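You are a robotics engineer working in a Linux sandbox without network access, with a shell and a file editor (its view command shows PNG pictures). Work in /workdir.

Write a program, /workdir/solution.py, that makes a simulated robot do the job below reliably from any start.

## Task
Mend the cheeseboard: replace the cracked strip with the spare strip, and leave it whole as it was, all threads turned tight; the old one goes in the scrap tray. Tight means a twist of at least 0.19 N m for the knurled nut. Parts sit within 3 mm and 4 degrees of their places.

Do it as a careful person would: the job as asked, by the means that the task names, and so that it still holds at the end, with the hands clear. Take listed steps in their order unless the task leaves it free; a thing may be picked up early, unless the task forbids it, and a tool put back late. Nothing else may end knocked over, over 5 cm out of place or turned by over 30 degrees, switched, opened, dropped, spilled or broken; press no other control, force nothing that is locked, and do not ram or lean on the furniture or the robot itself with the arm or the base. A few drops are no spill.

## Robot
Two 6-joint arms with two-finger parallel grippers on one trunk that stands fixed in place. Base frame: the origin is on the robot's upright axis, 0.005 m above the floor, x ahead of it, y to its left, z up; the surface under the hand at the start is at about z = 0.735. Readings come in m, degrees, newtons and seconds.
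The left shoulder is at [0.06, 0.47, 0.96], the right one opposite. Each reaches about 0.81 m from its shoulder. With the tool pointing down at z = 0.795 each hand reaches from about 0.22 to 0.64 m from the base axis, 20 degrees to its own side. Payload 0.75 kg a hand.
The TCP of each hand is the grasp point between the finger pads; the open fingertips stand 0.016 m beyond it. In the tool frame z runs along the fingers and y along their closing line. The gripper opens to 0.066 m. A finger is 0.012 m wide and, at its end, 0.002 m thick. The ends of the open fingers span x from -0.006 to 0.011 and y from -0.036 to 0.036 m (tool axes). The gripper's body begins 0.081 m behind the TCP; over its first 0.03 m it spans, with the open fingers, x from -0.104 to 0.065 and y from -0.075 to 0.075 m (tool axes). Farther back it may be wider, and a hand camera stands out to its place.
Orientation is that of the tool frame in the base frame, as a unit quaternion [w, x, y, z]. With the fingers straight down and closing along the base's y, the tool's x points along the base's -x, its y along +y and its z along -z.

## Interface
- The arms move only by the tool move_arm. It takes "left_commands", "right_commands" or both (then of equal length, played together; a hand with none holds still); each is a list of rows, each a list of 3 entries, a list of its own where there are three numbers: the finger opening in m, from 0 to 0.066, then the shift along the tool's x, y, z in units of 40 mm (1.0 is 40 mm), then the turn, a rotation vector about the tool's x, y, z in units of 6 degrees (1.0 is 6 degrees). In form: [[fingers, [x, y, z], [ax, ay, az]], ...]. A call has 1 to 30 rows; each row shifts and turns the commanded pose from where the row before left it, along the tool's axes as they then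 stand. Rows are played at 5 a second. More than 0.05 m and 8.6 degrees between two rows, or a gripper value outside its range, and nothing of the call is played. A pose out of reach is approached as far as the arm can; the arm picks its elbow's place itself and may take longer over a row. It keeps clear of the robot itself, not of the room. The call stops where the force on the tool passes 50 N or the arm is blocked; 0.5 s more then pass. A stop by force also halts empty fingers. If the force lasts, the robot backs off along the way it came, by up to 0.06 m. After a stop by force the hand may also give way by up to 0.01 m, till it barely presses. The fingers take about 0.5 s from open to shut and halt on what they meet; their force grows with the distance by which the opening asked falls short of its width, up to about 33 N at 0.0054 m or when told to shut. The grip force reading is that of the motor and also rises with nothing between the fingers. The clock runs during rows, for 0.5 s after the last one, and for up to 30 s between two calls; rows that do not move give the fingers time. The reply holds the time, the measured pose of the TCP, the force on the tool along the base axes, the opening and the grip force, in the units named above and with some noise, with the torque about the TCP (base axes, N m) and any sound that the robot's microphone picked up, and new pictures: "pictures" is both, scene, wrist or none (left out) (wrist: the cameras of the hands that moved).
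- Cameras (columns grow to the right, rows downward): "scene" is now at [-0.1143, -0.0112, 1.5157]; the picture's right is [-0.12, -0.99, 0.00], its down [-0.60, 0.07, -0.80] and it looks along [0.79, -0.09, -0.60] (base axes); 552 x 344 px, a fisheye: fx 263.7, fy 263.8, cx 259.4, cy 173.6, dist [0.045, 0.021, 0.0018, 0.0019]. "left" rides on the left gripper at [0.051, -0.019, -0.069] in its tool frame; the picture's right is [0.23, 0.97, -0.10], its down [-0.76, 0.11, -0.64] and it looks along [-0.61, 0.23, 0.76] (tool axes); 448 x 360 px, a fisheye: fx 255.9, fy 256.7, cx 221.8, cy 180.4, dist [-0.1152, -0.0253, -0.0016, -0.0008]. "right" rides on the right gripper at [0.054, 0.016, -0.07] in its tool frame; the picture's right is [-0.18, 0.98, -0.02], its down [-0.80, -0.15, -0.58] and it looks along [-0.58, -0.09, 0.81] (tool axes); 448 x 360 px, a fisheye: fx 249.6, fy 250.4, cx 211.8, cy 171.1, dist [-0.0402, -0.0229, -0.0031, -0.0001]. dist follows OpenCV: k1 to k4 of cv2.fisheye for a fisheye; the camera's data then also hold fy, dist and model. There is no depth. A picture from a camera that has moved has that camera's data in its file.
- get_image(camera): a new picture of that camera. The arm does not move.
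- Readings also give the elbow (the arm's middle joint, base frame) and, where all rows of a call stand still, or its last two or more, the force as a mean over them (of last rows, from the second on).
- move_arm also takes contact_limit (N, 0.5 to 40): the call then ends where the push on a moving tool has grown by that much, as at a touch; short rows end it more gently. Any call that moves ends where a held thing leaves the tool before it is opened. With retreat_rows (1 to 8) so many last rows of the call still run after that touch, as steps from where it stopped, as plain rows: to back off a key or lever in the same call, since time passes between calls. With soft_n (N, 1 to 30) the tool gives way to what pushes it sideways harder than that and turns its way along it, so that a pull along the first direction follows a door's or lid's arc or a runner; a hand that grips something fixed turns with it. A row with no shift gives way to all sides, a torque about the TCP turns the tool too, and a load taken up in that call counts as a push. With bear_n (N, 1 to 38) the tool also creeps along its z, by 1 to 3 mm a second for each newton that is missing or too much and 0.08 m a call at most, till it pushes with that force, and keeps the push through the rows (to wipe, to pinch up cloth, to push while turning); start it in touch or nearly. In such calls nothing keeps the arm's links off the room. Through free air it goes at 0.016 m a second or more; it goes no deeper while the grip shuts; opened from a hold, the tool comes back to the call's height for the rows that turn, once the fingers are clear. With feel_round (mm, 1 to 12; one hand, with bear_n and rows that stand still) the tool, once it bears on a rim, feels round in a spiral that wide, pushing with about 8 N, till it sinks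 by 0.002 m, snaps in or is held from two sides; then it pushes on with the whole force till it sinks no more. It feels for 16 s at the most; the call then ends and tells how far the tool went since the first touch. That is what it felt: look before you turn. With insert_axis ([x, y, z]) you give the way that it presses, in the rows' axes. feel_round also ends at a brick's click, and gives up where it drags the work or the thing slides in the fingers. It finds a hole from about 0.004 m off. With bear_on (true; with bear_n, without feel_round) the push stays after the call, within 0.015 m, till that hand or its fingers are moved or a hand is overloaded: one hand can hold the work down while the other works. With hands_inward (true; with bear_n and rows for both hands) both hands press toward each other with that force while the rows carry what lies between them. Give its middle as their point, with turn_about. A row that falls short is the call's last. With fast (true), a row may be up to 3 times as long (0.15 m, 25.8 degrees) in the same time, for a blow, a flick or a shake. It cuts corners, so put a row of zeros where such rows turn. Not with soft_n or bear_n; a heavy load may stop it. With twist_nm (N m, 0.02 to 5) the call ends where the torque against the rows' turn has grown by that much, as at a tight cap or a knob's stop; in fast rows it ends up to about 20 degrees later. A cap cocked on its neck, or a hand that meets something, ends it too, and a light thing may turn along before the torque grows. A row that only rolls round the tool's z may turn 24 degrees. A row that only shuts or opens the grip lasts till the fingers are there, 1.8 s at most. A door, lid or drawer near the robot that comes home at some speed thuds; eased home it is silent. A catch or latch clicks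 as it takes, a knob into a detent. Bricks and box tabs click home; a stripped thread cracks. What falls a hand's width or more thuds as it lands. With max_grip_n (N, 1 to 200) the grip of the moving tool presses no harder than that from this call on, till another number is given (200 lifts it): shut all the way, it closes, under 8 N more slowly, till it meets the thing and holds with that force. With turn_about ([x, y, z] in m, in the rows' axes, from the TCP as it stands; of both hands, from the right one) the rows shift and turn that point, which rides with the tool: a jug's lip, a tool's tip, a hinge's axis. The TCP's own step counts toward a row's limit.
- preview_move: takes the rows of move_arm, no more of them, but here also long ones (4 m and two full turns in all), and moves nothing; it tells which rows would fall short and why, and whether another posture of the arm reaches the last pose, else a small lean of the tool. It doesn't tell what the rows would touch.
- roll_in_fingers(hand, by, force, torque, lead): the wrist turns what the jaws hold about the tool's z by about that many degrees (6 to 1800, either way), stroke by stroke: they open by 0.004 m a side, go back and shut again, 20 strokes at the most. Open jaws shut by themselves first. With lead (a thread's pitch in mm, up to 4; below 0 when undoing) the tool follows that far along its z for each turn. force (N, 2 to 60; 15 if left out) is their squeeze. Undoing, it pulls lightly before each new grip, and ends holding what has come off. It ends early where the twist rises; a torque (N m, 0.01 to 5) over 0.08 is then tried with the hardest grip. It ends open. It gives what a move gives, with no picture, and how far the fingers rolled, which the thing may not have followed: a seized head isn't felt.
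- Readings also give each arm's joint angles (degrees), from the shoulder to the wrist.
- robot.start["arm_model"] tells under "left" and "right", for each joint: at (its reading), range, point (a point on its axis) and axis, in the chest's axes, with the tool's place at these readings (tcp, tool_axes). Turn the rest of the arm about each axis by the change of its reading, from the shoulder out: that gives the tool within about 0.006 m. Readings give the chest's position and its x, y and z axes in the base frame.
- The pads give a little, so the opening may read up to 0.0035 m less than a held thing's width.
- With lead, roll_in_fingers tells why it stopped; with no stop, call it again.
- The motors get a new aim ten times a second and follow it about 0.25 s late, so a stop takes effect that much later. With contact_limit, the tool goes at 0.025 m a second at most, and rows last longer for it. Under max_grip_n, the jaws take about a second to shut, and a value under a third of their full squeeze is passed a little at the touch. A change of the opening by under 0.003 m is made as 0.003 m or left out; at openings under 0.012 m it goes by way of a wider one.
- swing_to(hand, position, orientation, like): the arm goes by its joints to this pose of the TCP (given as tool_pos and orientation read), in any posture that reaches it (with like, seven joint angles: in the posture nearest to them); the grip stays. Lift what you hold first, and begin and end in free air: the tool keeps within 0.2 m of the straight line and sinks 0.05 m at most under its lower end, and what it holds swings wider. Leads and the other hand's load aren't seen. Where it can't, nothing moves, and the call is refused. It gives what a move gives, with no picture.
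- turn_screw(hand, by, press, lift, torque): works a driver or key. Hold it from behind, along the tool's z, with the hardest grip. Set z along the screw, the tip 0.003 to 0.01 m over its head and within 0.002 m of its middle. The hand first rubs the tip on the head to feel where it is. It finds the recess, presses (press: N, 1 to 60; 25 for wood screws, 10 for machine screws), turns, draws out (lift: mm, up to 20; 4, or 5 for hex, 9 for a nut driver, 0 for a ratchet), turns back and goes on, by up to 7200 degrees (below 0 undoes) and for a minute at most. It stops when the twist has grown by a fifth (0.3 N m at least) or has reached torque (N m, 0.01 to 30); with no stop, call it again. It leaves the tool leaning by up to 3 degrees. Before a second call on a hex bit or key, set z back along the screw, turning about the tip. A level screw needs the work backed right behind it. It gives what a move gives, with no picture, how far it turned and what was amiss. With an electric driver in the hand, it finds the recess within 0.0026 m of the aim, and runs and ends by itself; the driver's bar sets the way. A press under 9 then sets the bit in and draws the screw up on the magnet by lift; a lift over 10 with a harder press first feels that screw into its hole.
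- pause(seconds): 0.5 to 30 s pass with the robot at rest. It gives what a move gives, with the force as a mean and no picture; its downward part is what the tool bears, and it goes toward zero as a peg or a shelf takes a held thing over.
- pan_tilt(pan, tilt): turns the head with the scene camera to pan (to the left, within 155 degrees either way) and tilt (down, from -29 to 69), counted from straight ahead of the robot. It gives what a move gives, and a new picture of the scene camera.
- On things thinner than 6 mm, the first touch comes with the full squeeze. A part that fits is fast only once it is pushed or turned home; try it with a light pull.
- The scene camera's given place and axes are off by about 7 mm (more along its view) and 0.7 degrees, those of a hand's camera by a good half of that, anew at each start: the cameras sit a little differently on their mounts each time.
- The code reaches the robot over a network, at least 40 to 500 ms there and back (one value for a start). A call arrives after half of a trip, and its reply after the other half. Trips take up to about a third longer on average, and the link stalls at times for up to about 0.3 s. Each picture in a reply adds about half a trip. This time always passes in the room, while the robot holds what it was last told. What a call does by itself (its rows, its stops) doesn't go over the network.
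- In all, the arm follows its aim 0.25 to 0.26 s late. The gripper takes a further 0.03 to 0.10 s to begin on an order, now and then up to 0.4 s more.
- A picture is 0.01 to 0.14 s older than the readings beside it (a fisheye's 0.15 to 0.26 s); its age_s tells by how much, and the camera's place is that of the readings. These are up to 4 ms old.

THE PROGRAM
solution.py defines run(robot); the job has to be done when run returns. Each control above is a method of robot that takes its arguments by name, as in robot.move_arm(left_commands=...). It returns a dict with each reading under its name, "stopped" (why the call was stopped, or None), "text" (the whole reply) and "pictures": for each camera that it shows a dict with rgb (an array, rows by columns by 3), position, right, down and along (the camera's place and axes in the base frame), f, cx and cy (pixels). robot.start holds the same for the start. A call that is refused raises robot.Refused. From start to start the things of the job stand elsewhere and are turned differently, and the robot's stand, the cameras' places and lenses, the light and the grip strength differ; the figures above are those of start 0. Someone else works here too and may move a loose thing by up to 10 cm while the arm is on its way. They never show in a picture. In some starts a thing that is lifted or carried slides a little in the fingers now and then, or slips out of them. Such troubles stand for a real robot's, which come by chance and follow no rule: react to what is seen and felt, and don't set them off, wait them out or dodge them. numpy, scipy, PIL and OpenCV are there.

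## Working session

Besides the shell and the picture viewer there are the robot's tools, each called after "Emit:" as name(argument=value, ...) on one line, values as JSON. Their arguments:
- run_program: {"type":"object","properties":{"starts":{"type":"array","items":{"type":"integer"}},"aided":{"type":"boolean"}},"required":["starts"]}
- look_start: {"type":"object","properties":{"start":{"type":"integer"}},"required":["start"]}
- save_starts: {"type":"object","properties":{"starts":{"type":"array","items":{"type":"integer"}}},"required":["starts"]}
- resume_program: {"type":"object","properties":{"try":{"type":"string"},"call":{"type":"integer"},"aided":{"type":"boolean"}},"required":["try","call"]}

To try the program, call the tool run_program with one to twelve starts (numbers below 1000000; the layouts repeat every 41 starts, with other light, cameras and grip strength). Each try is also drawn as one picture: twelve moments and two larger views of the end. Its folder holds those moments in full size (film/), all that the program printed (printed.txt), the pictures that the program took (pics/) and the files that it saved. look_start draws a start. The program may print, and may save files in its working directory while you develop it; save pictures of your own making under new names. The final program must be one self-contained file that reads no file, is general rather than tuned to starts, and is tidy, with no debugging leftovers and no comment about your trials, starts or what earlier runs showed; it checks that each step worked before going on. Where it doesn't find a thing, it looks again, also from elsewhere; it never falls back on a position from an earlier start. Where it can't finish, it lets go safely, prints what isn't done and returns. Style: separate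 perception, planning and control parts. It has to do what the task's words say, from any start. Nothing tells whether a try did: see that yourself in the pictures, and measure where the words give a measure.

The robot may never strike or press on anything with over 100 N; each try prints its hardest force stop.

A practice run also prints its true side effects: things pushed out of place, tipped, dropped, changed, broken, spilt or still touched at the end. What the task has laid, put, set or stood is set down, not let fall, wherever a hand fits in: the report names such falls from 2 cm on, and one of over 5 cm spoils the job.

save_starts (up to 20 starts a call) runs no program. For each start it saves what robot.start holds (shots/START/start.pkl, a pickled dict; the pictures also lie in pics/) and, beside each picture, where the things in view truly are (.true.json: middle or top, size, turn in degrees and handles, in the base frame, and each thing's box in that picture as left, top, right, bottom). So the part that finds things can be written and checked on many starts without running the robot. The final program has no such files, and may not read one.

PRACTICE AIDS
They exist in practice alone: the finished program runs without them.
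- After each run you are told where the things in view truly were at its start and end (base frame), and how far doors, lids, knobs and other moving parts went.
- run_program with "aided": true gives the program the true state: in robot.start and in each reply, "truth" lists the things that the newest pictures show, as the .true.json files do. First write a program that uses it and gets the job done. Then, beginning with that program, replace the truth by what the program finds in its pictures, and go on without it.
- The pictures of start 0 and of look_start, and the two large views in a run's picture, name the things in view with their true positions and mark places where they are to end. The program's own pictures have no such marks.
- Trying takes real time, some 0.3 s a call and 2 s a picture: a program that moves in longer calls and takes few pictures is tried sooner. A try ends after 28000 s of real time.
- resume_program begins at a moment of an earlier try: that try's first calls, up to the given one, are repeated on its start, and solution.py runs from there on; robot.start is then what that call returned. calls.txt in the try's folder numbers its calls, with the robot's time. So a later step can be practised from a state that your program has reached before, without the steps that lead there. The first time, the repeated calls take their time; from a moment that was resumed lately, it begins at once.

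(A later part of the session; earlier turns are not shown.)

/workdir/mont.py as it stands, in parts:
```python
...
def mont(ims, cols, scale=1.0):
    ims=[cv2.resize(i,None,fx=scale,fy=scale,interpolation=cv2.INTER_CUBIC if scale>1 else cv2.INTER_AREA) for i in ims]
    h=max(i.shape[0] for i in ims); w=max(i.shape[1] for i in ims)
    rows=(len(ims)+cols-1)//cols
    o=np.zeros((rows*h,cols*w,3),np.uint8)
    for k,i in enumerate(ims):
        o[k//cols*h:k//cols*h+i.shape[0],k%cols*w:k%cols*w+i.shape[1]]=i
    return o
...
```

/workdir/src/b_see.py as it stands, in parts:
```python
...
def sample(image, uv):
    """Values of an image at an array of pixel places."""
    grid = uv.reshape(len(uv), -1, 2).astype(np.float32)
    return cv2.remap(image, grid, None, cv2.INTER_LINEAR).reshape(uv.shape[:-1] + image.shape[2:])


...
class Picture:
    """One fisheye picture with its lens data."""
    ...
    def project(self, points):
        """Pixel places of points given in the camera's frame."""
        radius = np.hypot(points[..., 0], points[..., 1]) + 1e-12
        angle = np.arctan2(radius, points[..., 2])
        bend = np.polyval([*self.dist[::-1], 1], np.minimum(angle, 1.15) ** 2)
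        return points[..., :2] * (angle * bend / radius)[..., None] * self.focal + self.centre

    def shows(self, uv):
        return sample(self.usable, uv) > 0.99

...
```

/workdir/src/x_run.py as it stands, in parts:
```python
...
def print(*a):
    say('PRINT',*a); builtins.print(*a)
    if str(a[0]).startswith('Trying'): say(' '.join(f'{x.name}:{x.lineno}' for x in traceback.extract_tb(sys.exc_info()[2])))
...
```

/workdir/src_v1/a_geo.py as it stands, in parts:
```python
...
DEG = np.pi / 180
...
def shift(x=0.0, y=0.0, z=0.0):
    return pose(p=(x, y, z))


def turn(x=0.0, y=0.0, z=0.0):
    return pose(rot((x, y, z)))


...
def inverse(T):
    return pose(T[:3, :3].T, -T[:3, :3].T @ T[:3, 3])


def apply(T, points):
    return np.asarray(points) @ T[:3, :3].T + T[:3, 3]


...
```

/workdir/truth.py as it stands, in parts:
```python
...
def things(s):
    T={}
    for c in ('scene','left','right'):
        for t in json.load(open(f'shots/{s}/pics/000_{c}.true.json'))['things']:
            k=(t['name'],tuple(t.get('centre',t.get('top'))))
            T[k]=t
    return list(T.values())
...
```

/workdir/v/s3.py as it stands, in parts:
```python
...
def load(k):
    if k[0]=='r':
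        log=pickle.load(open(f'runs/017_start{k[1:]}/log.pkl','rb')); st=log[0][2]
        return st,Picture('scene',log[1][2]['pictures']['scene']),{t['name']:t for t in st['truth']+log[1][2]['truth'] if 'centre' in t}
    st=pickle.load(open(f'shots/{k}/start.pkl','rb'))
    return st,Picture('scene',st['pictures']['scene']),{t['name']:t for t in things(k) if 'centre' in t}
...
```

```bash
cd /workdir && cat src/e_job.py
```

```text
from d_ctl import *


class Hand(Arm):
    """An arm that looks, picks parts up and sets them down."""

    held, calibrated = None, False

    @property
    def hold(self):
        """The tool's pose in the frame of the held part."""
        return inverse(self.world.pose(self.held)) @ self.pose

    def look(self, target=None):
        """Bring the estimate up to date with a picture; tell whether the things near by were in their places."""
        self.play([self.command], pictures="wrist")
        self.check_grip()
        picture = Picture(self.side, self.reply["pictures"][self.side])
        if not self.calibrated:
            self.world.fit_fingers(picture)
            self.calibrated = True
        return self.world.take_in(picture, self.held, target)

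    def check_grip(self):
        if self.held and self.opening < 14 * MM:
            name, self.held = self.held, None
            self.world.lose(name)
            self.world.fallen.add(name)
            raise Trouble(f"the {name} slipped out")

    def expect(self, fine, what):
        self.check_grip()
        if not fine:
            raise Trouble(f"the {self.side} hand was stopped in its {what}")

    def travel(self, goal):
        self.expect(self.move(*plan_way(self.world, self.side, goal, self.held)), "travel")

    def rest(self):
        if apart(self.pose, rest_pose(self.side))[0] > 0.04:
            self.travel(rest_pose(self.side))

    def lift(self, height):
        self.expect(self.move(shift(z=height) @ self.pose, step=0.008, learn=0), "lift")

    def approach(self, goal_of, target):
        """Go to a pose that depends on where things are, until a picture from there bears it out."""
        for _ in range(4):
            self.travel(goal_of())
            if self.look(target):
                return
        raise Trouble(f"things keep moving under the {self.side} hand")

    def settle(self, goal, within):
        """Come down onto a pose, again and again until the hand is true enough."""
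        for _ in range(4):
            miss = (self.pose - goal)[:3, 3]
            if np.linalg.norm(miss[:2]) < within and abs(miss[2]) < 1.5 * MM:
                return
            self.hop(goal, 0.7)

    def shut_on(self, name):
        opening, width = self.fingers, size_of(name, self.world.face(name))[1] * self.world.scale
        self.grip(0.0)
        if not width - 4.5 * MM < self.opening < width + 2 * MM:
            self.grip(opening)
            raise Trouble(f"the fingers did not shut on the {name}")

    def take_over(self, name):
        """Note that a part now rides between the fingers, which have centred and straightened it."""
        middle = shift(z=-HEIGHT[name] * self.world.scale / 2)
        local = inverse(self.pose) @ self.world.pose(name) @ middle
        local[1, 3] = 0
        if not name.endswith("nut"):
            local[:3, :3] = rot(np.cross(local[:3, 0], unit(local[:3, 0] * (1, 0, 1)))) @ local[:3, :3]
        self.world.put(name, self.side, local @ inverse(middle), spread(0.3, 0.3, 0.7, 0.5))
        self.held = name

    def pick_up(self, name, grips):
        """Take a part that stands free by one of these grips."""
        world, chosen = self.world, []

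        def above(height):
            chosen.append(plan_grip(world, self.side, name, chosen[-1:] + grips))
            return shift(z=height) @ world.pose(name) @ chosen[-1]

        self.fingers = WIDE_OPEN if size_of(name, world.face(name))[1] > 25 * MM else OPEN
        self.approach(lambda: above(75 * MM), name)
        self.approach(lambda: above(35 * MM), name)
        goal = world.pose(name) @ chosen[-1]
        self.expect(self.move(shift(z=25 * MM) @ goal, goal, step=0.008), "way down")
        self.settle(goal, 1.5 * MM)
        self.expect(self.look(), "grasp")
        self.shut_on(name)
        self.take_over(name)
        self.lift(15 * MM)
        self.look()

    def lower(self, gap):
        """Let the held part down until it bears on something about that far below."""
        start = self.pose[2, 3]
        self.expect(self.move(shift(z=-gap) @ self.pose, step=0.004, learn=0), "way down")
        for extra in np.arange(1, 7) * 2.5 * MM:
            before = self.pose[2, 3]
            self.expect(self.slide((0, 0, -2.5 * MM)), "way down")
            if before - self.pose[2, 3] < 1 * MM and self.pose[2, 3] - (start - gap - extra) > 2.5 * MM:
                break
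        self.slide((0, 0, 2.5 * MM))

    def release(self):
        name, self.held = self.held, None
        self.grip(WIDE_OPEN if self.opening > 30 * MM else OPEN)
        return name

    def set_down(self, rest_of, ground):
        """Set the held part down in the resting pose that a plan gives."""
        world, rests = self.world, []

        def above():
            rests.append(rest_of())
            return shift(z=60 * MM) @ rests[-1] @ self.hold

        self.approach(above, ground)
        rest = rest_of() if ground == "tray" else rests[-1]
        self.expect(self.move(*(shift(z=z * MM) @ rest @ self.hold for z in (50, 10)), step=0.008), "way down")
        self.lower(world.pose(self.held)[2, 3] - rest[2, 3])
        name = self.release()
        world.lay(name, world.middle(name), heading(world.pose(name)), world.face(name), spread(1, 0.5, 0.2, 0.7))
        self.lift(55 * MM)
        self.look()


class Fitter(Hand):
    """The hand that takes the board apart and puts it together."""

    def outward(self, distance):
        """A level shift away from the shoulder.

        Friction on the rods bends the soft arm outward in a push and inward in a pull,
        so a strip that is led on the other side of its bores cannot wedge itself.
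        """
        return shift(*unit((self.pose[:3, 3] - self.links.shoulder)[:2]) * distance)

    def pull_off(self, name):
        """Take the top strip and draw it off the rods."""
        world, free = self.world, self.world.overlap(name) + 15 * MM
        self.fingers = OPEN
        self.approach(lambda: shift(z=free) @ world.pose(name) @ fitting_grip(world, name), "cradle")
        grip = fitting_grip(world, name)
        self.expect(self.move(*(shift(z=z) @ world.pose(name) @ grip for z in (free - 10 * MM, 0)), step=0.01), "way down")
        self.expect(self.look(), "grasp")
        goal = world.pose(name) @ grip
        self.settle(goal, 1 * MM)
        self.shut_on(name)
        self.take_over(name)
        self.expect(self.move(shift(z=free) @ self.outward(0.5 * MM) @ goal, step=0.005, learn=0), "lift")
        self.look()

    def aim(self, goal_of, within):
        """Bring the held part over a pose, looking at both before each correction."""
        bores = [(x, 0, -HEIGHT[self.held]) for x in ((0,) if self.held.endswith("nut") else (-ROD_X, ROD_X))]
        for k in range(6):
            self.hop(goal_of() @ self.hold, 0.7 if k < 2 else 0.4)
            self.expect(self.look(), "aim")
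            miss = apply(self.world.pose(self.held), bores) - apply(goal_of(), bores)
            self.note("aim", miss.ravel() / MM)
            if np.linalg.norm(miss[:, :2], axis=1).max() < within * (1 + 0.15 * k):
                return

    def enter_rods(self):
        """Get both bores of the held strip over the ends of the rods."""
        world, name = self.world, self.held
        free = world.overlap(name)
        self.approach(lambda: world.seat(name) @ shift(y=-20 * MM, z=free + 18 * MM) @ self.hold, "cradle")
        for x, y in np.array([(0, 0), (0, 0), (1.2, 0), (-1.2, 0), (0, 1.2), (0, -1.2)]) * MM:
            self.expect(self.move(world.seat(name) @ shift(z=free + 15 * MM) @ self.hold), "approach")
            self.aim(lambda: world.seat(name) @ shift(x, y, free + 3 * MM), 0.6 * MM)
            gap = world.off_seat(name)[2] - free
            self.slide(*[(0, 0, -z) for z in np.linspace(0, gap + 6 * MM, 6)[1:]])
            self.look()
            tops = apply(inverse(world.seat(name)) @ world.pose(name), [(-ROD_X, 0, 0), (ROD_X, 0, 0)])
            self.note("depths", (free - tops[:, 2]) / MM)
            if tops[:, 2].max() < free - 3 * MM:
                return
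        raise Trouble(f"the {name} does not go onto the rods")

    def slide_home(self):
        """Lead the held strip down the rods and leave it in its seat."""
        world, name = self.world, self.held
        for inward in np.array([0.6, 1.5, 2.5, 0, 3.5, -1]) * MM:
            goal = self.outward(-inward) @ world.seat(name) @ self.hold
            heights = max(world.off_seat(name)[2] - 12 * MM, 6 * MM), 5 * MM
            self.move(*(shift(z=z) @ goal for z in heights), step=0.004, learn=0, contact_limit=10)
            self.look()
            self.note("down", world.off_seat(name) / MM)
            if world.off_seat(name)[2] < 10 * MM:
                break
            self.lift(4 * MM)
        else:
            raise Trouble(f"the {name} jams on the rods")
        self.lower(world.off_seat(name)[2])
        world.put_on_rods(self.release())
        self.lift(world.overlap(name))
        self.look()

    def rise_of(self, name):
        return self.world.off_seat(name)[2]

    def sweep(self, strokes, azimuth, **options):
        """Swing the hand round a nut to an azimuth, following the thread if the fingers are shut."""
        world, start, rise = self.world, strokes.azimuth_of(self.pose), self.rise_of(strokes.name)
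        lead = 0 if self.fingers else PITCH * world.scale / (2 * np.pi)
        fast = strokes.tilt > -10 * DEG and not options and abs(azimuth - start) > 60 * DEG
        azimuths = np.linspace(start, azimuth, 2 + int(abs(azimuth - start) / ((15 if fast else 7.5) * DEG)))
        azimuths = np.r_[azimuths[1:-1], azimuth + np.array([0.5, 0.15, 0]) * (azimuths[-2] - azimuth)]
        path = [world.joints_for(self.side, strokes.tool(a, rise + lead * (a - start))) for a in azimuths]
        done = self.track(path, 0 if lead else 0.7, **({"fast": True} if fast else options))
        if lead:
            world.put_on_rods(strokes.name, rise + lead * (strokes.azimuth_of(self.pose) - start))
        return done

    def come_to_nut(self, strokes, azimuth):
        self.fingers = OPEN
        self.approach(lambda: strokes.tool(azimuth, 28 * MM), "cradle")
        goal = strokes.tool(azimuth, self.rise_of(strokes.name))
        self.expect(self.move(shift(z=18 * MM) @ goal, goal, step=0.008), "way down")

    def grip_nut(self, strokes, azimuth):
        """Take a new grip on a nut that is between the fingers."""
        self.grip(OPEN)
        self.expect(self.sweep(strokes, azimuth), "swing")
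        self.expect(self.look(), "grasp")
        self.settle(strokes.tool(azimuth, self.rise_of(strokes.name)), 1.5 * MM)
        self.shut_on(strokes.name)

    def comes_off(self, name):
        """Pull lightly on a held nut, and see whether it leaves the rod or the board comes along."""
        start, rise = self.pose, self.rise_of(name)
        for pull in (8 * MM, 14 * MM):
            self.move(shift(z=pull) @ start, step=0.003, learn=0)
            self.play([self.command], pictures="wrist")
            self.check_grip()
            seen = self.world.rise_under_pull(Picture(self.side, self.reply["pictures"][self.side]), name)
            self.note("pull", pull / MM, "rise", rise / MM, "seen", seen / MM, "hand", (self.pose[2, 3] - start[2, 3]) / MM)
            if seen > max(self.world.overlap(name) + 1.5 * MM, rise + 4 * MM):
                return True
            if seen < rise + 2 * MM and self.pose[2, 3] - start[2, 3] > 2 * MM:
                break
        self.move(start, step=0.003, learn=0)
        return False

    def unscrew(self, strokes):
        """Turn a nut off its rod, and end holding it."""
        world, name = self.world, strokes.name
        self.come_to_nut(strokes, strokes.first)
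        turns = (THREAD - self.rise_of(name) / world.scale) / PITCH
        for _ in range(int(11 * 2 * np.pi / strokes.span)):
            self.grip_nut(strokes, strokes.first)
            self.expect(self.sweep(strokes, strokes.last), "turn")
            turns -= strokes.span / (2 * np.pi)
            if turns < 0:
                self.take_over(name)
                if self.comes_off(name):
                    self.lift(8 * MM)
                    return
                turns = 0.7
                self.leave_on_rod()
        raise Trouble(f"the {name} does not come off")

    def leave_on_rod(self):
        self.world.put_on_rods(self.held, self.rise_of(self.held))
        self.held = None

    def start_thread(self, strokes):
        """Set the held nut on its rod and turn it until the thread has caught."""
        world, name = self.world, self.held
        free, pressed = world.overlap(name), 3.5 * MM

        def over(azimuth, rise):
            return world.seat(name) @ shift(z=rise) @ turn(z=azimuth - heading(self.hold))

        def swing(azimuths, rise, learn):
            self.expect(self.move(*(over(azimuth, rise) @ self.hold for azimuth in azimuths), learn=learn), "turn")

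        azimuths = np.linspace(strokes.first, strokes.last, 2 + int(strokes.span / (23 * DEG)))
        self.approach(lambda: over(strokes.last, free + 15 * MM) @ self.hold, "cradle")
        for _ in range(4):
            self.aim(lambda: over(strokes.last, free + 2.5 * MM), 0.5 * MM)
            self.slide(*[(0, 0, -z) for z in np.linspace(0, self.rise_of(name) - pressed, 6)[1:]])
            swing(azimuths[-2::-1], pressed, 0)
            self.look()
            self.note("turned", self.rise_of(name) / MM)
            if not self.comes_off(name):
                self.leave_on_rod()
                return
            swing(azimuths, free + 12 * MM, 0.7)
        raise Trouble(f"the {name} does not catch the thread")

    def twist(self, name):
        """The torque against tightening, about the axis of a nut."""
        lever = self.pose[:3, 3] - self.world.pose(name)[:3, 3]
        return self.reply[self.side + "_ft_torque"][2] + np.cross(lever, self.reply[self.side + "_wrist_force"])[2]

    def draw_tight(self, strokes):
        """Turn a seated nut on in small steps; give the highest twist beyond the arm's own friction."""
        start = strokes.middle + 20 * DEG
        self.grip_nut(strokes, start)
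        self.grip(OPEN)
        for azimuth in (start + 12 * DEG, start):
            self.sweep(strokes, azimuth)
        idle, twists = self.twist(strokes.name), []
        self.shut_on(strokes.name)
        while len(twists) < 4 or len(twists) < 8 and max(twists) < 2 * TIGHT:
            self.expect(self.sweep(strokes, start - 6 * DEG * (len(twists) + 1)), "turn")
            twists.append(self.twist(strokes.name) - idle)
        self.note("tight", idle, np.array(twists))
        return max(twists)

    def screw_down(self, strokes):
        """Run a nut that is between the fingers down its rod and tighten it."""
        name, tries = strokes.name, 0
        for _ in range(int(10 * 2 * np.pi / strokes.span)):
            self.grip_nut(strokes, strokes.last)
            if self.sweep(strokes, strokes.first, twist_nm=0.14):
                continue
            twist, tries = self.draw_tight(strokes), tries + 1
            self.grip(OPEN)
            self.look()
            self.note("seated", self.rise_of(name) / MM)
            if twist > 1.25 * TIGHT and self.rise_of(name) < 2.5 * MM:
                self.lift(25 * MM)
                return twist
            if tries == 5:
                break
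        raise Trouble(f"the {name} does not get tight")

    def back_off(self):
        """After trouble, leave a nut on its rod and rise clear of the work."""
        name = self.held
        if name and name.endswith("nut") and np.linalg.norm(self.world.off_seat(name)) < self.world.overlap(name) - 2 * MM:
            self.leave_on_rod()
        if not self.held:
            self.grip(max(self.fingers, OPEN))
        near = np.linalg.norm((self.pose - self.world.pose("board"))[:2, 3]) < 0.15
        clear = self.world["bench"][0] + (ROD_TOP * self.world.scale + HEIGHT.get(self.held, 0) + 0.02 if near else 0.1)
        if self.pose[2, 3] < clear:
            self.lift(clear - self.pose[2, 3])


# ======================================================================================
# The job
# ======================================================================================

class Job:
    """The steps of the repair. Each one goes on from whatever state it finds, so it can be repeated."""

    HEAD_VIEWS = (10, 50), (28, 58), (-12, 44)

    def __init__(self, robot):
        self.robot, self.world = robot, World(robot.start)
        self.left, self.right = (Fitter(robot, self.world, side) for side in ("left", "right"))
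        self.unplaced = set(self.world.lost)

    def use(self, hand):
        """Get the other hand out of the way."""
        (self.right if hand is self.left else self.left).rest()
        return hand

    def seek(self, name):
        """Look for a lost thing with a hand's camera, from several sides of where it should be."""
        point = self.world.middle(name)
        hand = self.use(self.right if point[1] < -0.08 else self.left)
        if not hand.held:
            hand.fingers = WIDE_OPEN
        for view in plan_views(self.world, hand.side, point):
            hand.travel(view)
            try:
                hand.look(name)
                return
            except Trouble:
                continue

    def find_lost(self):
        world = self.world
        for view in (None, *self.HEAD_VIEWS):
            names = world.lost - self.unplaced
            if view and world.lost:
                self.use(self.left).rest()
                reply = self.robot.pan_tilt(pan=view[0], tilt=view[1])
                names = world.spot(Picture("scene", reply["pictures"]["scene"]))
                self.unplaced -= set(names)
            if "cradle" not in self.unplaced:
                for name in [name for name in world.things if name in names]:
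                    self.seek(name)
        if world.lost:
            raise Trouble("cannot find the " + ", ".join(sorted(world.lost)))

    def survey(self, name):
        """See the board from two sides, which also shows how the arm and its camera truly sit."""
        world, left = self.world, self.use(self.left)
        for offset, azimuth in (((0, 0, 70 * MM), 0), ((0, -30 * MM, 45 * MM), 30 * DEG)):
            left.approach(lambda: world.seat(name) @ shift(*offset) @ grip_pose(azimuth, 25 * DEG, 0), "cradle")

    def park(self):
        world, left = self.world, self.left
        left.set_down(lambda: plan_parking(world, left.held, left.hold, world.face(left.held)), None)

    def take_off(self, name):
        left = self.use(self.left)
        if self.world.is_fitted(name) and name.endswith("nut"):
            left.unscrew(Strokes(self.world, name))
        elif self.world.is_fitted(name):
            left.pull_off(name)
        elif not left.held:
            left.pick_up(name, free_grips(self.world, "left", name, self.world.face(name)))

    def set_aside(self, name):
        self.take_off(name)
        self.park()

    def in_tray(self, name):
        world = self.world
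        corners = apply(inverse(world.pose("tray")) @ world.pose(name), part_points(world, name))
        return world.things[name].parent == "bench" and np.all(np.abs(corners[:, :2]) < np.array(TRAY_HALF) * world.scale)

    def scrap(self, name):
        """Bring a strip to the tray; where the left hand cannot reach that, by way of the bench and the right hand."""
        world, left, right = self.world, self.left, self.right

        def into_tray(hand):
            return plan_scrap(world, hand.side, name, hand.hold, world.face(name))

        def right_grip():
            return plan_grip(world, "right", name, free_grips(world, "right", name, world.face(name)))

        if world.is_fitted(name) or not (right.held or self.in_tray(name) or possible(right_grip)):
            self.take_off(name)
        if left.held and possible(lambda: into_tray(left)):
            left.set_down(lambda: into_tray(left), "tray")
        elif left.held:
            left.set_down(lambda: plan_relay(world, name, left.hold, world.face(name)), None)
        if not right.held and not self.in_tray(name):
            self.use(right).pick_up(name, free_grips(world, "right", name, world.face(name)))
        if right.held:
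            right.set_down(lambda: into_tray(right), "tray")
        if not self.in_tray(name):
            raise Trouble(f"the {name} is not in the tray")

    def fetch(self, name):
        """Take a part with the grip that fitting it needs, if need be after moving it to where there is room."""
        world, left = self.world, self.left
        if name.endswith("nut"):
            tilt = Strokes(world, name).tilt
            grips = [grip_pose(azimuth * DEG, tilt, DEPTH[name]) for azimuth in range(0, 360, 15)]
        else:
            grips = [fitting_grip(world, name)]
        if not left.held and not possible(lambda: plan_grip(world, "left", name, grips)):
            self.take_off(name)
        if left.held:
            self.park()
        if world.face(name):
            raise Trouble(f"the {name} lies on its side")
        left.pick_up(name, grips)

    def fit_strip(self, name):
        left = self.use(self.left)
        if not self.world.is_fitted(name):
            self.fetch(name)
            left.enter_rods()
            left.slide_home()

    def fit_nut(self, name):
        left, strokes = self.use(self.left), Strokes(self.world, name)
        if self.world.is_fitted(name):
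            left.come_to_nut(strokes, strokes.last)
        else:
            self.fetch(name)
            left.start_thread(strokes)
        print(f"The {name} is tight, at {left.screw_down(strokes):.2f} N m.")

    def steps(self):
        nuts = "near nut", "far nut"
        return ([(self.survey, "handle")]
                + [(self.set_aside, name) for name in (*nuts, "handle", "maple")]
                + [(self.scrap, "cracked")]
                + [(self.fit_strip, name) for name in ("spare", "maple", "handle")]
                + [(self.fit_nut, name) for name in nuts])

    def attempt(self, step, name):
        for tries_left in range(5, -1, -1):
            try:
                if tries_left < 5:
                    self.left.back_off()
                    self.right.back_off()
                self.find_lost()
                return step(name)
            except Trouble as trouble:
                if not tries_left:
                    raise
                print(f"Trying again, as {trouble}.")

    def finish(self):
        self.use(self.left).rest()


def possible(plan):
    try:
        plan()
    except Trouble:
        return False
    return True
```

```bash
cd /workdir && cat src/x_run.py src/x_e8.py; cat v/s3.py v/s5.py v/s6.py; cat lg.py; ls runs shots | head -100
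```

```text
from e_job import *
import sys, pickle, traceback, copy, base64, zlib, time
np.set_printoptions(precision=2,suppress=True,linewidth=220)
CHECK=None
OUT=[]
def say(*a): OUT.append(' '.join(f'{x:.2f}' if isinstance(x,float) else str(x) for x in a))
def v6(T): return np.r_[T[:3,3]*1000,rotvec(T)/DEG]
class Rec:
    def __init__(s,robot):
        s._r=robot; s.start=robot.start; s.Refused=robot.Refused; s.log=[('start',{},robot.start)]; s.base=0
    @property
    def n(s): return s.base+len(s.log)-1
    def __getattr__(s,n):
        def f(**k):
            r=getattr(s._r,n)(**k); s.log.append((n,k,r))
            if r.get('stopped'): say('   STOP',s.n,r['stopped'])
            ex=[l for l in r['text'].split('\n') if not l.startswith(('left_','right_','chest','head','clock','taken','left joints allow','right joints allow'))]
            if any(ex): say('   TEXT',s.n,ex)
            return r
        return f
def overlay(W,pic,k=2):
    im=cv2.resize(pic.rgb[...,::-1],None,fx=k,fy=k,interpolation=cv2.INTER_CUBIC)
    o=W.outline(pic,W.known) if W.known else {}
    for j,(n,rows) in enumerate(o.items()):
        if len(rows):
            for u in W.drawn(pic,{n:rows})[1]: cv2.circle(im,tuple(int(round(a*16)) for a in (u+.5)*k-.5),16,[(0,255,0),(255,255,0),(255,0,255),(0,255,255)][j%4],-1,cv2.LINE_AA,4)
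    return im
TN={'cradle':'board cradle','board':'rod strip','cracked':'cracked strip','spare':'spare strip','maple':'maple board strip','handle':'handle strip','near nut':'knurled nut','far nut':'knurled nut','mat':'repair parts board','tray':'scrap tray'}
def true_of(W,r,name):
    c=[t for t in r.get('truth') or [] if t['name']==TN[name] and 'centre' in t]
    p=W.pose(name)[:3,3]
    return min(c,key=lambda t:np.linalg.norm(p-t['centre'])) if c else None
def note(self,*a):
    r=self.reply; s=self.side; say(self.robot.n,*a,'| F',r[s+'_wrist_force'],r[s+'_ft_torque'],'w',round(r[s+'_grip_width']*1000,1))
Hand.note=note
_take=World.take_in; CUR=[None]
def take_in(W,p,held,target):
    R=CUR[0]; r=R.log[-1][2]; n=R.n; t0=time.process_time()
    try: return _take(W,p,held,target)
    finally:
        dt=time.process_time()-t0
        sup=[(k,W.support(p,k)) for k in W.known if W.things[k].parent not in('board','cradle')]
        say(n,'t',round(r['clock']),f'look{p.camera[0]} {dt:.1f}s',target or '',' '.join(f'{k[:6]}:{v:.2f}' for k,v in sup if v==v),'| hold %s'%v6(inverse(W.pose(held))@W.pose(p.camera)@shift(*PINCH)@turn(x=np.pi)) if held else '')
        ex=[]
        for k in W.things:
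            t=true_of(W,r,k)
            if t and k in HEIGHT:
                d=(W.middle(k)-t['centre'])/MM
                if np.abs(d).max()>9 or t['tilt']>1 or k==held: ex.append(f"{k} d{d.round()} tilt{t['tilt']} yaw{t['yaw']}")
        if ex: say('      truth',*ex)
        cv2.imwrite(f'o{n:03d}.jpg',overlay(W,p))
World.take_in=take_in
_find=World.find
def find(W,p,name,*a_,**k):
    a=W.middle(name); ok=_find(W,p,name,*a_,**k)
    say('   find',p.camera,name,ok,'moved',(W.middle(name)-a)/MM,'yaw %.0f face %d'%(heading(W.pose(name))/DEG,W.face(name)),'support %.2f'%W.support(p,name) if ok else '','scale %.3f'%W.scale); return ok
World.find=find
import builtins
def print(*a):
    say('PRINT',*a); builtins.print(*a)
    if str(a[0]).startswith('Trying'): say(' '.join(f'{x.name}:{x.lineno}' for x in traceback.extract_tb(sys.exc_info()[2])))
def state(J):
    W=J.world
    return dict(W={k:v for k,v in W.__dict__.items() if k not in('things','links')},things={k:{a:b for a,b in t.__dict__.items() if a!='solids'} for k,t in W.things.items()},
      arms=[{k:v for k,v in a.__dict__.items() if k not in('robot','world','links','reply')} for a in (J.left,J.right)],J={k:v for k,v in J.__dict__.items() if k not in('robot','world','left','right')},n=J.robot.n)
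def restore(J,S):
    W=J.world; W.__dict__.update(S['W']); J.__dict__.update(S['J']); J.robot.base=S['n']
    for k,d in S['things'].items(): W.things[k]=Thing(k,d['parent'],d['anchor'],d['local']); W.things[k].__dict__.update(d)
    for a,d in zip((J.left,J.right),S['arms']): a.__dict__.update(d)
def experiment(J,i): return False
def run(robot):
    R=CUR[0]=Rec(robot); J=Job(R); first=0; checks={}
    try:
        if CHECK:
            first,S=pickle.loads(zlib.decompress(base64.b64decode(CHECK))); restore(J,S)
        for i,(f,*a) in enumerate(J.steps()):
            if i<first: continue
            checks[i]=pickle.dumps((i,state(J))); say('=== step',i,f.__name__,*a,'call',R.n,'t',R.log[-1][2].get('clock'))
            if experiment(J,i): break
            J.attempt(f,*a)
        else: J.finish()
        print('end',R.n)
    except Exception: say(traceback.format_exc()); print('step',i,traceback.format_exc().split('\n')[-2])
    finally:
        pickle.dump(R.log,open('log.pkl','wb')); pickle.dump(checks,open('checks.pkl','wb')); open('out.txt','w').write('\n'.join(OUT)+'\n')
def experiment(J,i): return i>=1
import sys,pickle,time; sys.path.insert(0,'src'); sys.path.insert(0,'.')
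from b_see import *
from truth import things
TN={'cradle':'board cradle','spare':'spare strip','mat':'repair parts board','tray':'scrap tray'}
def load(k):
    if k[0]=='r':
        log=pickle.load(open(f'runs/017_start{k[1:]}/log.pkl','rb')); st=log[0][2]
        return st,Picture('scene',log[1][2]['pictures']['scene']),{t['name']:t for t in st['truth']+log[1][2]['truth'] if 'centre' in t}
    st=pickle.load(open(f'shots/{k}/start.pkl','rb'))
    return st,Picture('scene',st['pictures']['scene']),{t['name']:t for t in things(k) if 'centre' in t}
BENCH=list(itertools.product(np.arange(.27,.65,.16),np.arange(-.42,.6,.16)))
for k in sys.argv[1:]:
    st,p,tr=load(k); W=World(st); W.admit(p); res=[]; t0=time.time(); sup={}
    for n in W.LOOSE:
        if W.find(p,n,BENCH): sup[n]=(0,W.support(p,n))
    for n in W.LOOSE:
        if n in W.lost: res.append(n+' LOST'); continue
        if TN[n] not in tr: res.append(f'{n} ? {sup[n][1]:.2f}'); continue
        d=np.linalg.norm(W.middle(n)[:2]-tr[TN[n]]['centre'][:2]-(W.middle('cradle')-tr['handle strip']['centre'])[:2])*1000
        res.append(f"{n} {sup[n][1]:.2f} d{d:.0f} y{wrap(heading(W.pose(n))/DEG-tr[TN[n]]['yaw'],180):.0f}"+'!!'*int(d>15))
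    print(k,' | '.join(res),f"s{W.scale-tr['handle strip']['size'][0]/.22:.3f} {time.time()-t0:.0f}s",flush=True)
"""replay the pictures of a survey"""
import sys; sys.path.insert(0,'src'); sys.path.insert(0,'.')
import os,re
from x_run import *
import x_run
for d in sys.argv[1:]:
    log=pickle.load(open(f'runs/{d}/log.pkl','rb')); W=World(log[0][2]); cal=set()
    tg={int(m[0]):m[1] for m in re.findall(r'(\d+) t \d+ look. [\d.]+s (\w*) ',open(f'runs/{d}/out.txt').read())}
    class R: pass
    CUR[0]=R; os.chdir('v')
    for n,(f,k,r) in enumerate(log):
        W.read(r); R.log=log[:n+1]; R.n=n
        for c,pd in (r.get('pictures') or {}).items() if n else ():
            p=Picture(c,pd)
            if c=='scene': W.spot(p); continue
            if c not in cal: W.fit_fingers(p); cal.add(c)
            if c=='right' and tg[n]=='mat': continue
            try:
                if tg[n]=='spare' and 'mat' in W.lost: W.take_in(p,None,'mat')
                W.take_in(p,None,tg[n] or None)
            except Trouble as e: say(e)
    tr={t['name']:t for _,_,r in log for t in r.get('truth') or [] if 'centre' in t}
    say(*[f"{n} {((W.middle(n)-tr[TN[n]]['centre'])/MM).round()}" for n in W.LOOSE],W.scale,tr['handle strip']['size'][0]/.22); os.chdir('..')
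builtins.print('\n'.join(l[:150] for l in OUT if 'truth' not in l and 'scene' not in l))
import sys,pickle,time; sys.path.insert(0,'src'); sys.path.insert(0,'.')
from b_see import *
from mont import mont
ims=[]
for d,n,c in (('021_start9',3,'scene'),('021_start35',3,'scene'),('021_start35',10,'left')):
    log=pickle.load(open(f'runs/{d}/log.pkl','rb')); W=World(log[0][2]); r=log[n][2]; W.read(r); p=Picture(c,r['pictures'][c]); W.admit(p)
    m,f=W.colour_map(p,'mat'); ims+=[p.rgb[...,::-1],np.dstack([(m*255).astype(np.uint8)]*3),np.dstack([(np.linalg.norm(p.edge_field(),axis=2)*255).astype(np.uint8)]*3)]
cv2.imwrite('v/a.png',mont(ims,3))
import sys,pickle,numpy as np
sys.path.insert(0,'src')
from a_geo import *
np.set_printoptions(precision=1,suppress=True,linewidth=220)
d,a,b=sys.argv[1],int(sys.argv[2]),int(sys.argv[3]); names=sys.argv[4:]
log=pickle.load(open(f'runs/{d}/log.pkl','rb'))
import re
base=int(re.search(r'call (\d+)',open(f'runs/{d}/out.txt').readline()).group(1))
for n in range(a,min(b+1,base+len(log))):
    f,k,r=log[n-base]; s='right' if 'right_commands' in k else 'left'; T=read_pose(r,s)
    rows=k.get(s+'_commands',[])
    print(n,s[0],len(rows),T[:3,3]*1000,'tilt %.1f'%(np.degrees(np.arccos(-T[2,2]))),'F',r[s+'_wrist_force'],r[s+'_ft_torque'],'w',round(r[s+'_grip_width']*1000,1),*[(t['centre'],t['yaw'],t['tilt']) for t in r.get('truth',[]) if any(x in t['name'] for x in names) and 'centre' in t and r.get('pictures')])
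runs:
002_start9
004_start1
005_start1
006_start1
006_start4
006_start9
007_start1
008_start1
008_start2
009_start1
010_start1
011_start1
012_start1
012_start6
012_start8
013_start1
014_start1
015_start1
016_start1
017_start1
017_start2
017_start3
017_start4
017_start5
017_start6
017_start8
017_start9
018_start1
019_start1
019_start4
020_start1
020_start4
021_start12
021_start20
021_start35
021_start9

shots:
0
1
10
11
12
13
14
15
16
17
18
19
2
20
21
22
23
24
25
26
27
28
29
3
30
31
32
33
34
35
36
37
38
39
4
5
6
7
8
9
```

```bash
cd /workdir && cat truth.py mont.py; cat > v/s7.py <<'E'
import sys; sys.path.insert(0,'.')
import numpy as np
from truth import things
for k in range(40):
    t={x['name']:x for x in things(k) if 'centre' in x}
    m,s,c=t.get('repair parts board'),t.get('spare strip'),t.get('handle strip')
    if m and s:
        a=np.radians(m['yaw']); d=np.array(s['centre'])-m['centre']; R=np.array([[np.cos(a),np.sin(a)],[-np.sin(a),np.cos(a)]])
        print(k,np.round(m['centre'],3),m['yaw'],(R@d[:2]*1000).round(),s['yaw'],'cradle',(R@(np.array(c['centre'])-m['centre'])[:2]*1000).round(),c['yaw'])
    else: print(k,'mat',bool(m),'spare',bool(s))
E
python3 v/s7.py
```

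```text
import json,glob
def things(s):
    T={}
    for c in ('scene','left','right'):
        for t in json.load(open(f'shots/{s}/pics/000_{c}.true.json'))['things']:
            k=(t['name'],tuple(t.get('centre',t.get('top'))))
            T[k]=t
    return list(T.values())
if __name__=='__main__':
  import sys
  for s in range(int(sys.argv[1]),int(sys.argv[2])):
    T=things(s)
    st=sorted([t for t in T if 'strip' in t['name'] and 'spare' not in t['name']],key=lambda t:t['foot_top_z'][0])
    g=lambda n:[t for t in T if t['name']==n and 'centre' in t]
    r=st[0]
    print(s,r['centre'][:2],r['yaw'],r['size'],r['foot_top_z'],' '.join(f"{t['name'][:4]}{t['size'][2]*1000:.0f}" + ('' if abs(t['yaw']-r['yaw'])<3 else '*') for t in st[1:]),'top',st[-1]['foot_top_z'][1])
    import numpy as np
    n=g('knurled nut')
    print('    nuts',[(t['size'],t['foot_top_z'],t['yaw']) for t in n], round(float(np.linalg.norm(np.array(n[0]['centre'])-n[-1]['centre'])),4))
    print('    ',*[(k[:5],g(k)[0]['centre'],g(k)[0]['yaw']) for k in ('spare strip','scrap tray','repair parts board') if g(k)], g('repair parts board')[0]['size'], g('repair parts board')[0]['foot_top_z'],set(t['name'] for t in T if 'strip' not in t['name'])-{'knurled nut','scrap tray','repair parts board','board cradle'})
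import sys, cv2, numpy as np
def mont(ims, cols, scale=1.0):
    ims=[cv2.resize(i,None,fx=scale,fy=scale,interpolation=cv2.INTER_CUBIC if scale>1 else cv2.INTER_AREA) for i in ims]
    h=max(i.shape[0] for i in ims); w=max(i.shape[1] for i in ims)
    rows=(len(ims)+cols-1)//cols
    o=np.zeros((rows*h,cols*w,3),np.uint8)
    for k,i in enumerate(ims):
        o[k//cols*h:k//cols*h+i.shape[0],k%cols*w:k%cols*w+i.shape[1]]=i
    return o
if __name__=='__main__':
    out,cols,scale=sys.argv[1],int(sys.argv[2]),float(sys.argv[3])
    cv2.imwrite(out,mont([cv2.imread(f) for f in sys.argv[4:]],cols,scale))
0 [0.469 0.372 0.742] -89.0 [ 0. 85.] -89.0 cradle [296.  29.] -89.0
1 [0.336 0.393 0.739] -83.0 [ 0. 86.] -83.0 cradle [296.  28.] -83.0
2 [0.407 0.434 0.754] -93.0 [ 0. 93.] -93.0 cradle [295.  27.] -93.0
3 [0.377 0.427 0.75 ] -93.0 [-1. 96.] -93.0 cradle [295.  32.] -93.0
4 [0.386 0.314 0.743] -90.0 [ 0. 93.] -90.0 cradle [295.  30.] -90.0
5 [0.412 0.406 0.742] -94.0 [ 1. 91.] -94.0 cradle [296.  31.] -94.0
6 [0.361 0.414 0.745] -86.0 [ 0. 88.] -86.0 cradle [296.  29.] -86.0
7 [0.42  0.382 0.748] -91.0 [-1. 90.] -91.0 cradle [295.  30.] -91.0
8 [0.34  0.407 0.738] -91.0 [-2. 88.] -91.0 cradle [294.  33.] -91.0
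9 [0.299 0.395 0.751] -82.0 [ 26. 124.] -88.0 cradle [312.  30.] -88.0
10 [0.364 0.367 0.75 ] -90.0 [ 1. 96.] -90.0 cradle [296.  27.] -90.0
11 [0.385 0.388 0.756] -88.0 [-1. 93.] -88.0 cradle [294.  32.] -88.0
12 [0.39  0.436 0.737] -92.0 [ 0. 85.] -92.0 cradle [295.  28.] -92.0
13 mat False spare True
14 [0.341 0.43  0.749] -88.0 [ 0. 92.] -88.0 cradle [295.  29.] -88.0
15 [0.402 0.433 0.747] -94.0 [ 0. 95.] -94.0 cradle [295.  30.] -94.0
16 mat False spare True
17 [0.397 0.404 0.739] -88.0 [-1. 87.] -88.0 cradle [295.  32.] -88.0
18 [0.426 0.406 0.745] -96.0 [-0. 90.] -96.0 cradle [295.  32.] -96.0
19 [0.42  0.344 0.757] -85.0 [-8. 52.] -88.0 cradle [284. -21.] -88.0
20 [0.4   0.329 0.743] -88.0 [-1. 87.] -88.0 cradle [294.  32.] -88.0
21 mat False spare True
22 [0.363 0.373 0.752] -95.0 [-1. 87.] -95.0 cradle [294.  31.] -95.0
23 [0.367 0.388 0.752] -86.0 [-1. 85.] -86.0 cradle [295.  31.] -86.0
24 [0.406 0.351 0.74 ] -86.0 [ 1. 94.] -86.0 cradle [296.  29.] -86.0
25 mat False spare True
26 [0.415 0.335 0.757] -92.0 [-0. 90.] -92.0 cradle [295.  31.] -92.0
27 [0.354 0.499 0.753] -85.0 [ 1. 90.] -85.0 cradle [296.  27.] -85.0
28 [0.333 0.393 0.754] -86.0 [-0. 84.] -86.0 cradle [295.  29.] -86.0
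29 [0.445 0.386 0.741] -95.0 [-1. 91.] -95.0 cradle [294.  32.] -95.0
30 [0.423 0.379 0.75 ] -92.0 [-0. 93.] -92.0 cradle [295.  29.] -92.0
31 mat False spare True
32 [0.409 0.389 0.748] -97.0 [-0. 84.] -97.0 cradle [295.  31.] -97.0
33 mat False spare True
34 [0.399 0.418 0.742] -96.0 [-1. 93.] -96.0 cradle [295.  32.] -96.0
35 [0.304 0.421 0.742] -88.0 [ 0. 96.] -88.0 cradle [295.  30.] -88.0
36 mat False spare True
37 [0.419 0.363 0.754] -99.0 [-1. 47.] -85.0 cradle [298.  68.] -85.0
38 [0.377 0.388 0.74 ] -87.0 [-0. 93.] -87.0 cradle [295.  30.] -87.0
39 [0.342 0.406 0.743] -90.0 [ 0. 85.] -90.0 cradle [295.  31.] -90.0
```

```bash
cd /workdir && for s in 9 35 12 20; do echo == $s; cut -c1-170 runs/021_start$s/out.txt; done
```

```text
== 9
=== step 0 survey handle call 0 t 0.00
   find scene tray True moved [ 345.8  -215.89    1.68] yaw -90 face 0 support 0.91 scale 1.011
   find scene cradle True moved [367.2  103.16  -0.44] yaw -88 face 0 support 0.60 scale 1.015
   find scene mat True moved [ 679.11 -367.51    2.55] yaw -98 face 0 support 0.42 scale 1.008
   find scene spare True moved [417.68 399.73  41.15] yaw -87 face 0 support 0.56 scale 1.006
   find right tray True moved [ 1.86 -1.31  0.93] yaw -92 face 0 support 0.93 scale 1.010
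5 t 41 lookr 1.2s tray tray:0.93 
      truth spare d[ -7.  14. -11.] tilt0 yaw-88.0 cracked d[-10.  11.  -3.] tilt0 yaw-88.0 maple d[-10.  11.  -3.] tilt0 yaw-88.0 handle d[-10.  11.  -3.] tilt0 yaw-88.0
   find left cradle True moved [ 8.42 -9.3   0.22] yaw -88 face 0 support 0.62 scale 1.014
8 t 50 lookl 3.0s cradle cradle:0.62 
      truth spare d[ -7.  14. -11.] tilt0 yaw-88.0
   find right mat False moved [0. 0. 0.] yaw -98 face 0  scale 1.014
11 t 61 lookr 1.4s mat  
      truth spare d[ -7.  14. -11.] tilt0 yaw-88.0
   find right mat True moved [17.71  1.01  2.39] yaw -92 face 0 support 0.55 scale 1.003
13 t 69 lookr 2.7s mat mat:0.55 
      truth spare d[-7. 14. -9.] tilt0 yaw-88.0
   find left spare True moved [ 1.79 -9.59 -0.19] yaw -87 face 0 support 0.55 scale 1.050
16 t 80 lookl 5.8s spare cradle:0.50 spare:0.55 
      truth spare d[ -6.   4. -24.] tilt0 yaw-88.0 cracked d[ -3.   3. -11.] tilt0 yaw-88.0 maple d[-3.  3. -9.] tilt0 yaw-88.0
18 t 91 lookl 0.2s cradle cradle:0.64 spare:0.22 
      truth spare d[ -5.   3. -23.] tilt0 yaw-88.0 cracked d[ -4.   3. -10.] tilt0 yaw-88.0
20 t 95 lookl 0.2s cradle cradle:0.72 
      truth spare d[ -6.   3. -22.] tilt0 yaw-88.0 cracked d[-3.  4. -9.] tilt0 yaw-88.0
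=== step 1 set_aside near nut call 20 t 95.20
PRINT end 20
== 35
=== step 0 survey handle call 0 t 0.00
   find scene tray True moved [ 388.31 -180.03    1.69] yaw -70 face 0 support 0.86 scale 1.029
   find scene cradle True moved [345.85 120.06   0.84] yaw -88 face 0 support 0.61 scale 1.039
   find scene mat True moved [372.7  409.47  -0.74] yaw -90 face 0 support 0.57 scale 1.040
   find scene spare True moved [405.48 414.59  49.13] yaw -88 face 0 support 0.53 scale 1.043
   find right tray True moved [-1.23 -2.81  2.92] yaw -68 face 0 support 0.93 scale 1.032
5 t 35 lookr 1.4s tray tray:0.93 
      truth spare d[ 5. -9. -3.] tilt0 yaw-88.0
   find left cradle True moved [-8.54 -0.6   0.62] yaw -89 face 0 support 0.73 scale 1.036
8 t 42 lookl 2.9s cradle cradle:0.73 
      truth spare d[ 5. -9. -3.] tilt0 yaw-88.0
   find left mat True moved [-2.99  7.19 -0.67] yaw -89 face 0 support 0.43 scale 1.073
10 t 50 lookl 2.2s mat cradle:0.65 mat:0.43 
      truth spare d[  5.  -9. -16.] tilt0 yaw-88.0
   find left spare True moved [-5.62  3.51 13.12] yaw -89 face 0 support 0.71 scale 1.072
12 t 54 lookl 4.2s spare cradle:0.62 mat:0.42 spare:0.71 
14 t 63 lookl 0.2s cradle cradle:0.77 mat:0.55 spare:0.67 
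16 t 66 lookl 0.2s cradle cradle:0.73 mat:0.17 
=== step 1 set_aside near nut call 16 t 66.30
PRINT end 16
== 12
=== step 0 survey handle call 0 t 0.00
   find scene tray True moved [ 366.31 -149.61   -1.88] yaw -61 face 0 support 0.83 scale 0.913
   find scene cradle True moved [394.15 147.69   1.77] yaw -91 face 0 support 0.60 scale 0.921
   find scene mat True moved [375.5  437.7    1.37] yaw -92 face 0 support 0.60 scale 0.919
   find scene spare True moved [454.48 437.65  45.2 ] yaw -91 face 0 support 0.48 scale 0.918
   find right tray True moved [ 8.69 -0.2  -5.67] yaw -56 face 0 support 0.89 scale 0.930
5 t 38 lookr 1.6s tray tray:0.89 
      truth spare d[-21.   5.  -1.] tilt0 yaw-92.0 cracked d[-13.  10.   4.] tilt0 yaw-92.0 maple d[-13.  10.   3.] tilt0 yaw-92.0 handle d[-13.  10.   3.] tilt0 yaw-92.0
   find left cradle True moved [16.96 -7.34  0.4 ] yaw -89 face 0 support 0.70 scale 0.932
8 t 46 lookl 2.9s cradle cradle:0.70 
      truth spare d[-21.   5.  -1.] tilt0 yaw-92.0
   find left mat True moved [-7.1   0.36 -2.1 ] yaw -92 face 0 support 0.69 scale 0.942
10 t 54 lookl 2.4s mat cradle:0.58 mat:0.69 
      truth spare d[-21.   5.  -5.] tilt0 yaw-92.0
   find left spare True moved [20.44 -4.69  0.38] yaw -92 face 0 support 0.63 scale 0.937
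12 t 60 lookl 5.0s spare cradle:0.51 mat:0.42 spare:0.63 
14 t 70 lookl 0.2s cradle cradle:0.73 mat:0.31 spare:0.60 
16 t 73 lookl 0.2s cradle cradle:0.75 mat:0.40 
=== step 1 set_aside near nut call 16 t 73.40
PRINT end 16
== 20
=== step 0 survey handle call 0 t 0.00
   find scene tray True moved [ 416.71 -256.45   -0.23] yaw -85 face 0 support 0.82 scale 0.927
   find scene cradle True moved [427.77  24.49   6.88] yaw -89 face 0 support 0.54 scale 0.942
   find scene mat True moved [389.86 315.78  -0.22] yaw -89 face 0 support 0.65 scale 0.943
   find scene spare True moved [478.47 316.23  45.88] yaw -89 face 0 support 0.55 scale 0.942
   find right tray True moved [18.33  3.12 -4.1 ] yaw -80 face 0 support 0.93 scale 0.948
5 t 41 lookr 1.2s tray tray:0.93 
      truth spare d[ -9. -17.  -6.] tilt0 yaw-88.0 cracked d[-14. -10.  -0.] tilt0 yaw-88.0 maple d[-14. -10.  -1.] tilt0 yaw-88.0 handle d[-14. -10.  -2.] tilt0 yaw-88.0
   find left cradle True moved [10.32 10.42 -8.24] yaw -87 face 0 support 0.76 scale 0.989
8 t 49 lookl 4.0s cradle cradle:0.76 
      truth spare d[ -9. -17. -17.] tilt0 yaw-88.0
   find left mat True moved [ 7.31 12.81 -1.09] yaw -88 face 0 support 0.63 scale 0.962
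10 t 58 lookl 2.6s mat cradle:0.71 mat:0.63 
      truth spare d[ -9. -17. -10.] tilt0 yaw-88.0
   find left spare True moved [ 6.08 14.03  7.33] yaw -88 face 0 support 0.68 scale 0.960
12 t 63 lookl 7.0s spare cradle:0.51 mat:0.57 spare:0.68 
14 t 75 lookl 0.2s cradle cradle:0.78 mat:0.62 spare:0.69 
16 t 78 lookl 0.2s cradle tray:0.68 cradle:0.75 
=== step 1 set_aside near nut call 16 t 78.50
PRINT end 16
```

```bash
cd /workdir && cat > v/s8.py <<'E'
import sys,pickle,glob; sys.path.insert(0,'src'); sys.path.insert(0,'.')
from b_see import *
from mont import mont
np.set_printoptions(precision=2,suppress=True,linewidth=200)
ims=[]
for d in sorted(glob.glob('runs/021*')+glob.glob('runs/017*')):
    log=pickle.load(open(f'{d}/log.pkl','rb'))
    tr={t['name']:t for _,_,r in log[:40][::-1] for t in r.get('truth') or [] if 'centre' in t}
    m=tr['repair parts board']; T=shift(*m['centre'])@turn(z=m['yaw']*DEG); h=m['size'][0]/2
    g=np.mgrid[-.19:.19:.01,-.19:.19:.01,:1].reshape(3,-1).T; e=np.abs(g[:,:2]).max(1)
    inn=g[(e<h-.02)]; out=g[(e>h+.02)&(g[:,0]<.1)]
    k=0
    for n,(f,_,r) in enumerate(log):
        for c,pd in (r.get('pictures') or {}).items() if n else ():
            p=Picture(c,pd); B=inverse(p.stated)@T
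            red,green,blue=cv2.split(cv2.blur(p.smooth,(3,3))+3); w=red*red/(green*blue)
            v=[]
            for P in inn,out:
                uv=p.project(apply(B,P)); uv=uv[p.shows(uv)]
                if len(uv)>100: v.append((np.percentile(sample(w,uv),[25,50,75]),np.median(sample(p.rgb,uv),0)))
            if len(v)==2 and k<2:
                k+=1; print(d[5:],n,c,*v[0],'|',*v[1])
                if c=='left': ims.append(p.rgb[...,::-1])
cv2.imwrite('v/a.png',mont(ims,4,0.7))
E
OMP_NUM_THREADS=1 python3 v/s8.py
```

```text
017_start1 1 scene [0.97 0.98 1.  ] [130. 139. 124.] | [1.02 2.16 2.27] [202. 153. 111.]
017_start1 5 left [0.92 0.93 0.94] [137. 146. 136.] | [1.81 1.88 1.96] [223.5 178.5 143. ]
017_start2 1 scene [0.9  0.91 0.93] [159. 181. 155.] | [1.59 1.67 1.75] [194. 167. 132.]
017_start2 5 left [1.2  1.21 1.45] [156. 144. 133.] | [1.93 2.04 2.14] [205. 149. 133.]
017_start3 1 scene [1.08 1.09 1.1 ] [158. 160. 143.] | [1.14 1.88 1.94] [190. 156. 117.]
017_start3 5 left [1.16 1.17 1.31] [151. 141. 131.] | [1.89 1.98 2.03] [186. 145. 119.]
017_start4 1 scene [1.19 1.21 1.28] [158. 149. 136.] | [2.27 2.88 3.1 ] [171. 119.  80.]
017_start4 5 left [1.3  1.32 1.37] [139. 129. 110.] | [3.07 3.37 3.49] [159. 108.  66.]
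017_start5 1 scene [0.98 0.99 0.99] [153. 164. 146.] | [1.66 1.72 1.77] [219. 189. 147.]
017_start5 5 left [1.1  1.11 1.15] [150. 157. 127.] | [1.17 1.25 1.6 ] [160. 160. 130.]
017_start6 1 scene [0.95 0.96 0.97] [173. 195. 161.] | [0.98 1.76 1.85] [175. 156. 103.]
017_start6 5 left [0.95 0.96 1.22] [168. 181. 154.] | [1.69 2.07 2.15] [159. 140.  83.]
017_start8 1 scene [0.98 0.99 1.  ] [149. 151. 150.] | [1.01 2.33 2.46] [152. 117.  77.]
017_start8 5 left [0.78 0.78 0.79] [142. 159. 157.] | [1.75 1.88 1.98] [158.5 143.   88. ]
017_start9 1 scene [0.99 1.   1.02] [134. 143. 125.] | [1.02 1.83 1.9 ] [136. 110.  84.]
017_start9 5 left [0.98 0.99 1.01] [105. 114.  94.] | [1.14 1.99 2.06] [128. 101.  75.]
021_start12 3 scene [1.11 1.12 1.2 ] [235. 231. 212.] | [1.83 1.98 2.19] [237.5 192.  134. ]
021_start12 8 left [0.93 0.94 1.  ] [157. 171. 146.] | [1.67 1.72 1.77] [166.5 157.  110. ]
021_start20 3 scene [0.88 0.89 0.95] [168. 186. 170.] | [1.43 1.5  1.6 ] [223. 202. 161.]
021_start20 8 left [0.94 0.94 1.06] [166. 181. 157.] | [1.5  1.66 1.73] [224. 199. 149.]
021_start35 3 scene [0.95 0.96 0.98] [134. 148. 127.] | [1.   1.64 1.73] [174. 154. 107.]
021_start35 8 left [1.1  1.1  1.12] [188. 185. 165.] | [1.13 1.27 1.5 ] [201. 193. 157.]
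021_start9 3 scene [0.99 1.   1.02] [140. 149. 131.] | [1.02 1.81 1.88] [154. 125.  97.]
021_start9 8 left [0.98 0.99 1.01] [114. 124. 102.] | [1.17 1.99 2.05] [139. 109.  81.]
```

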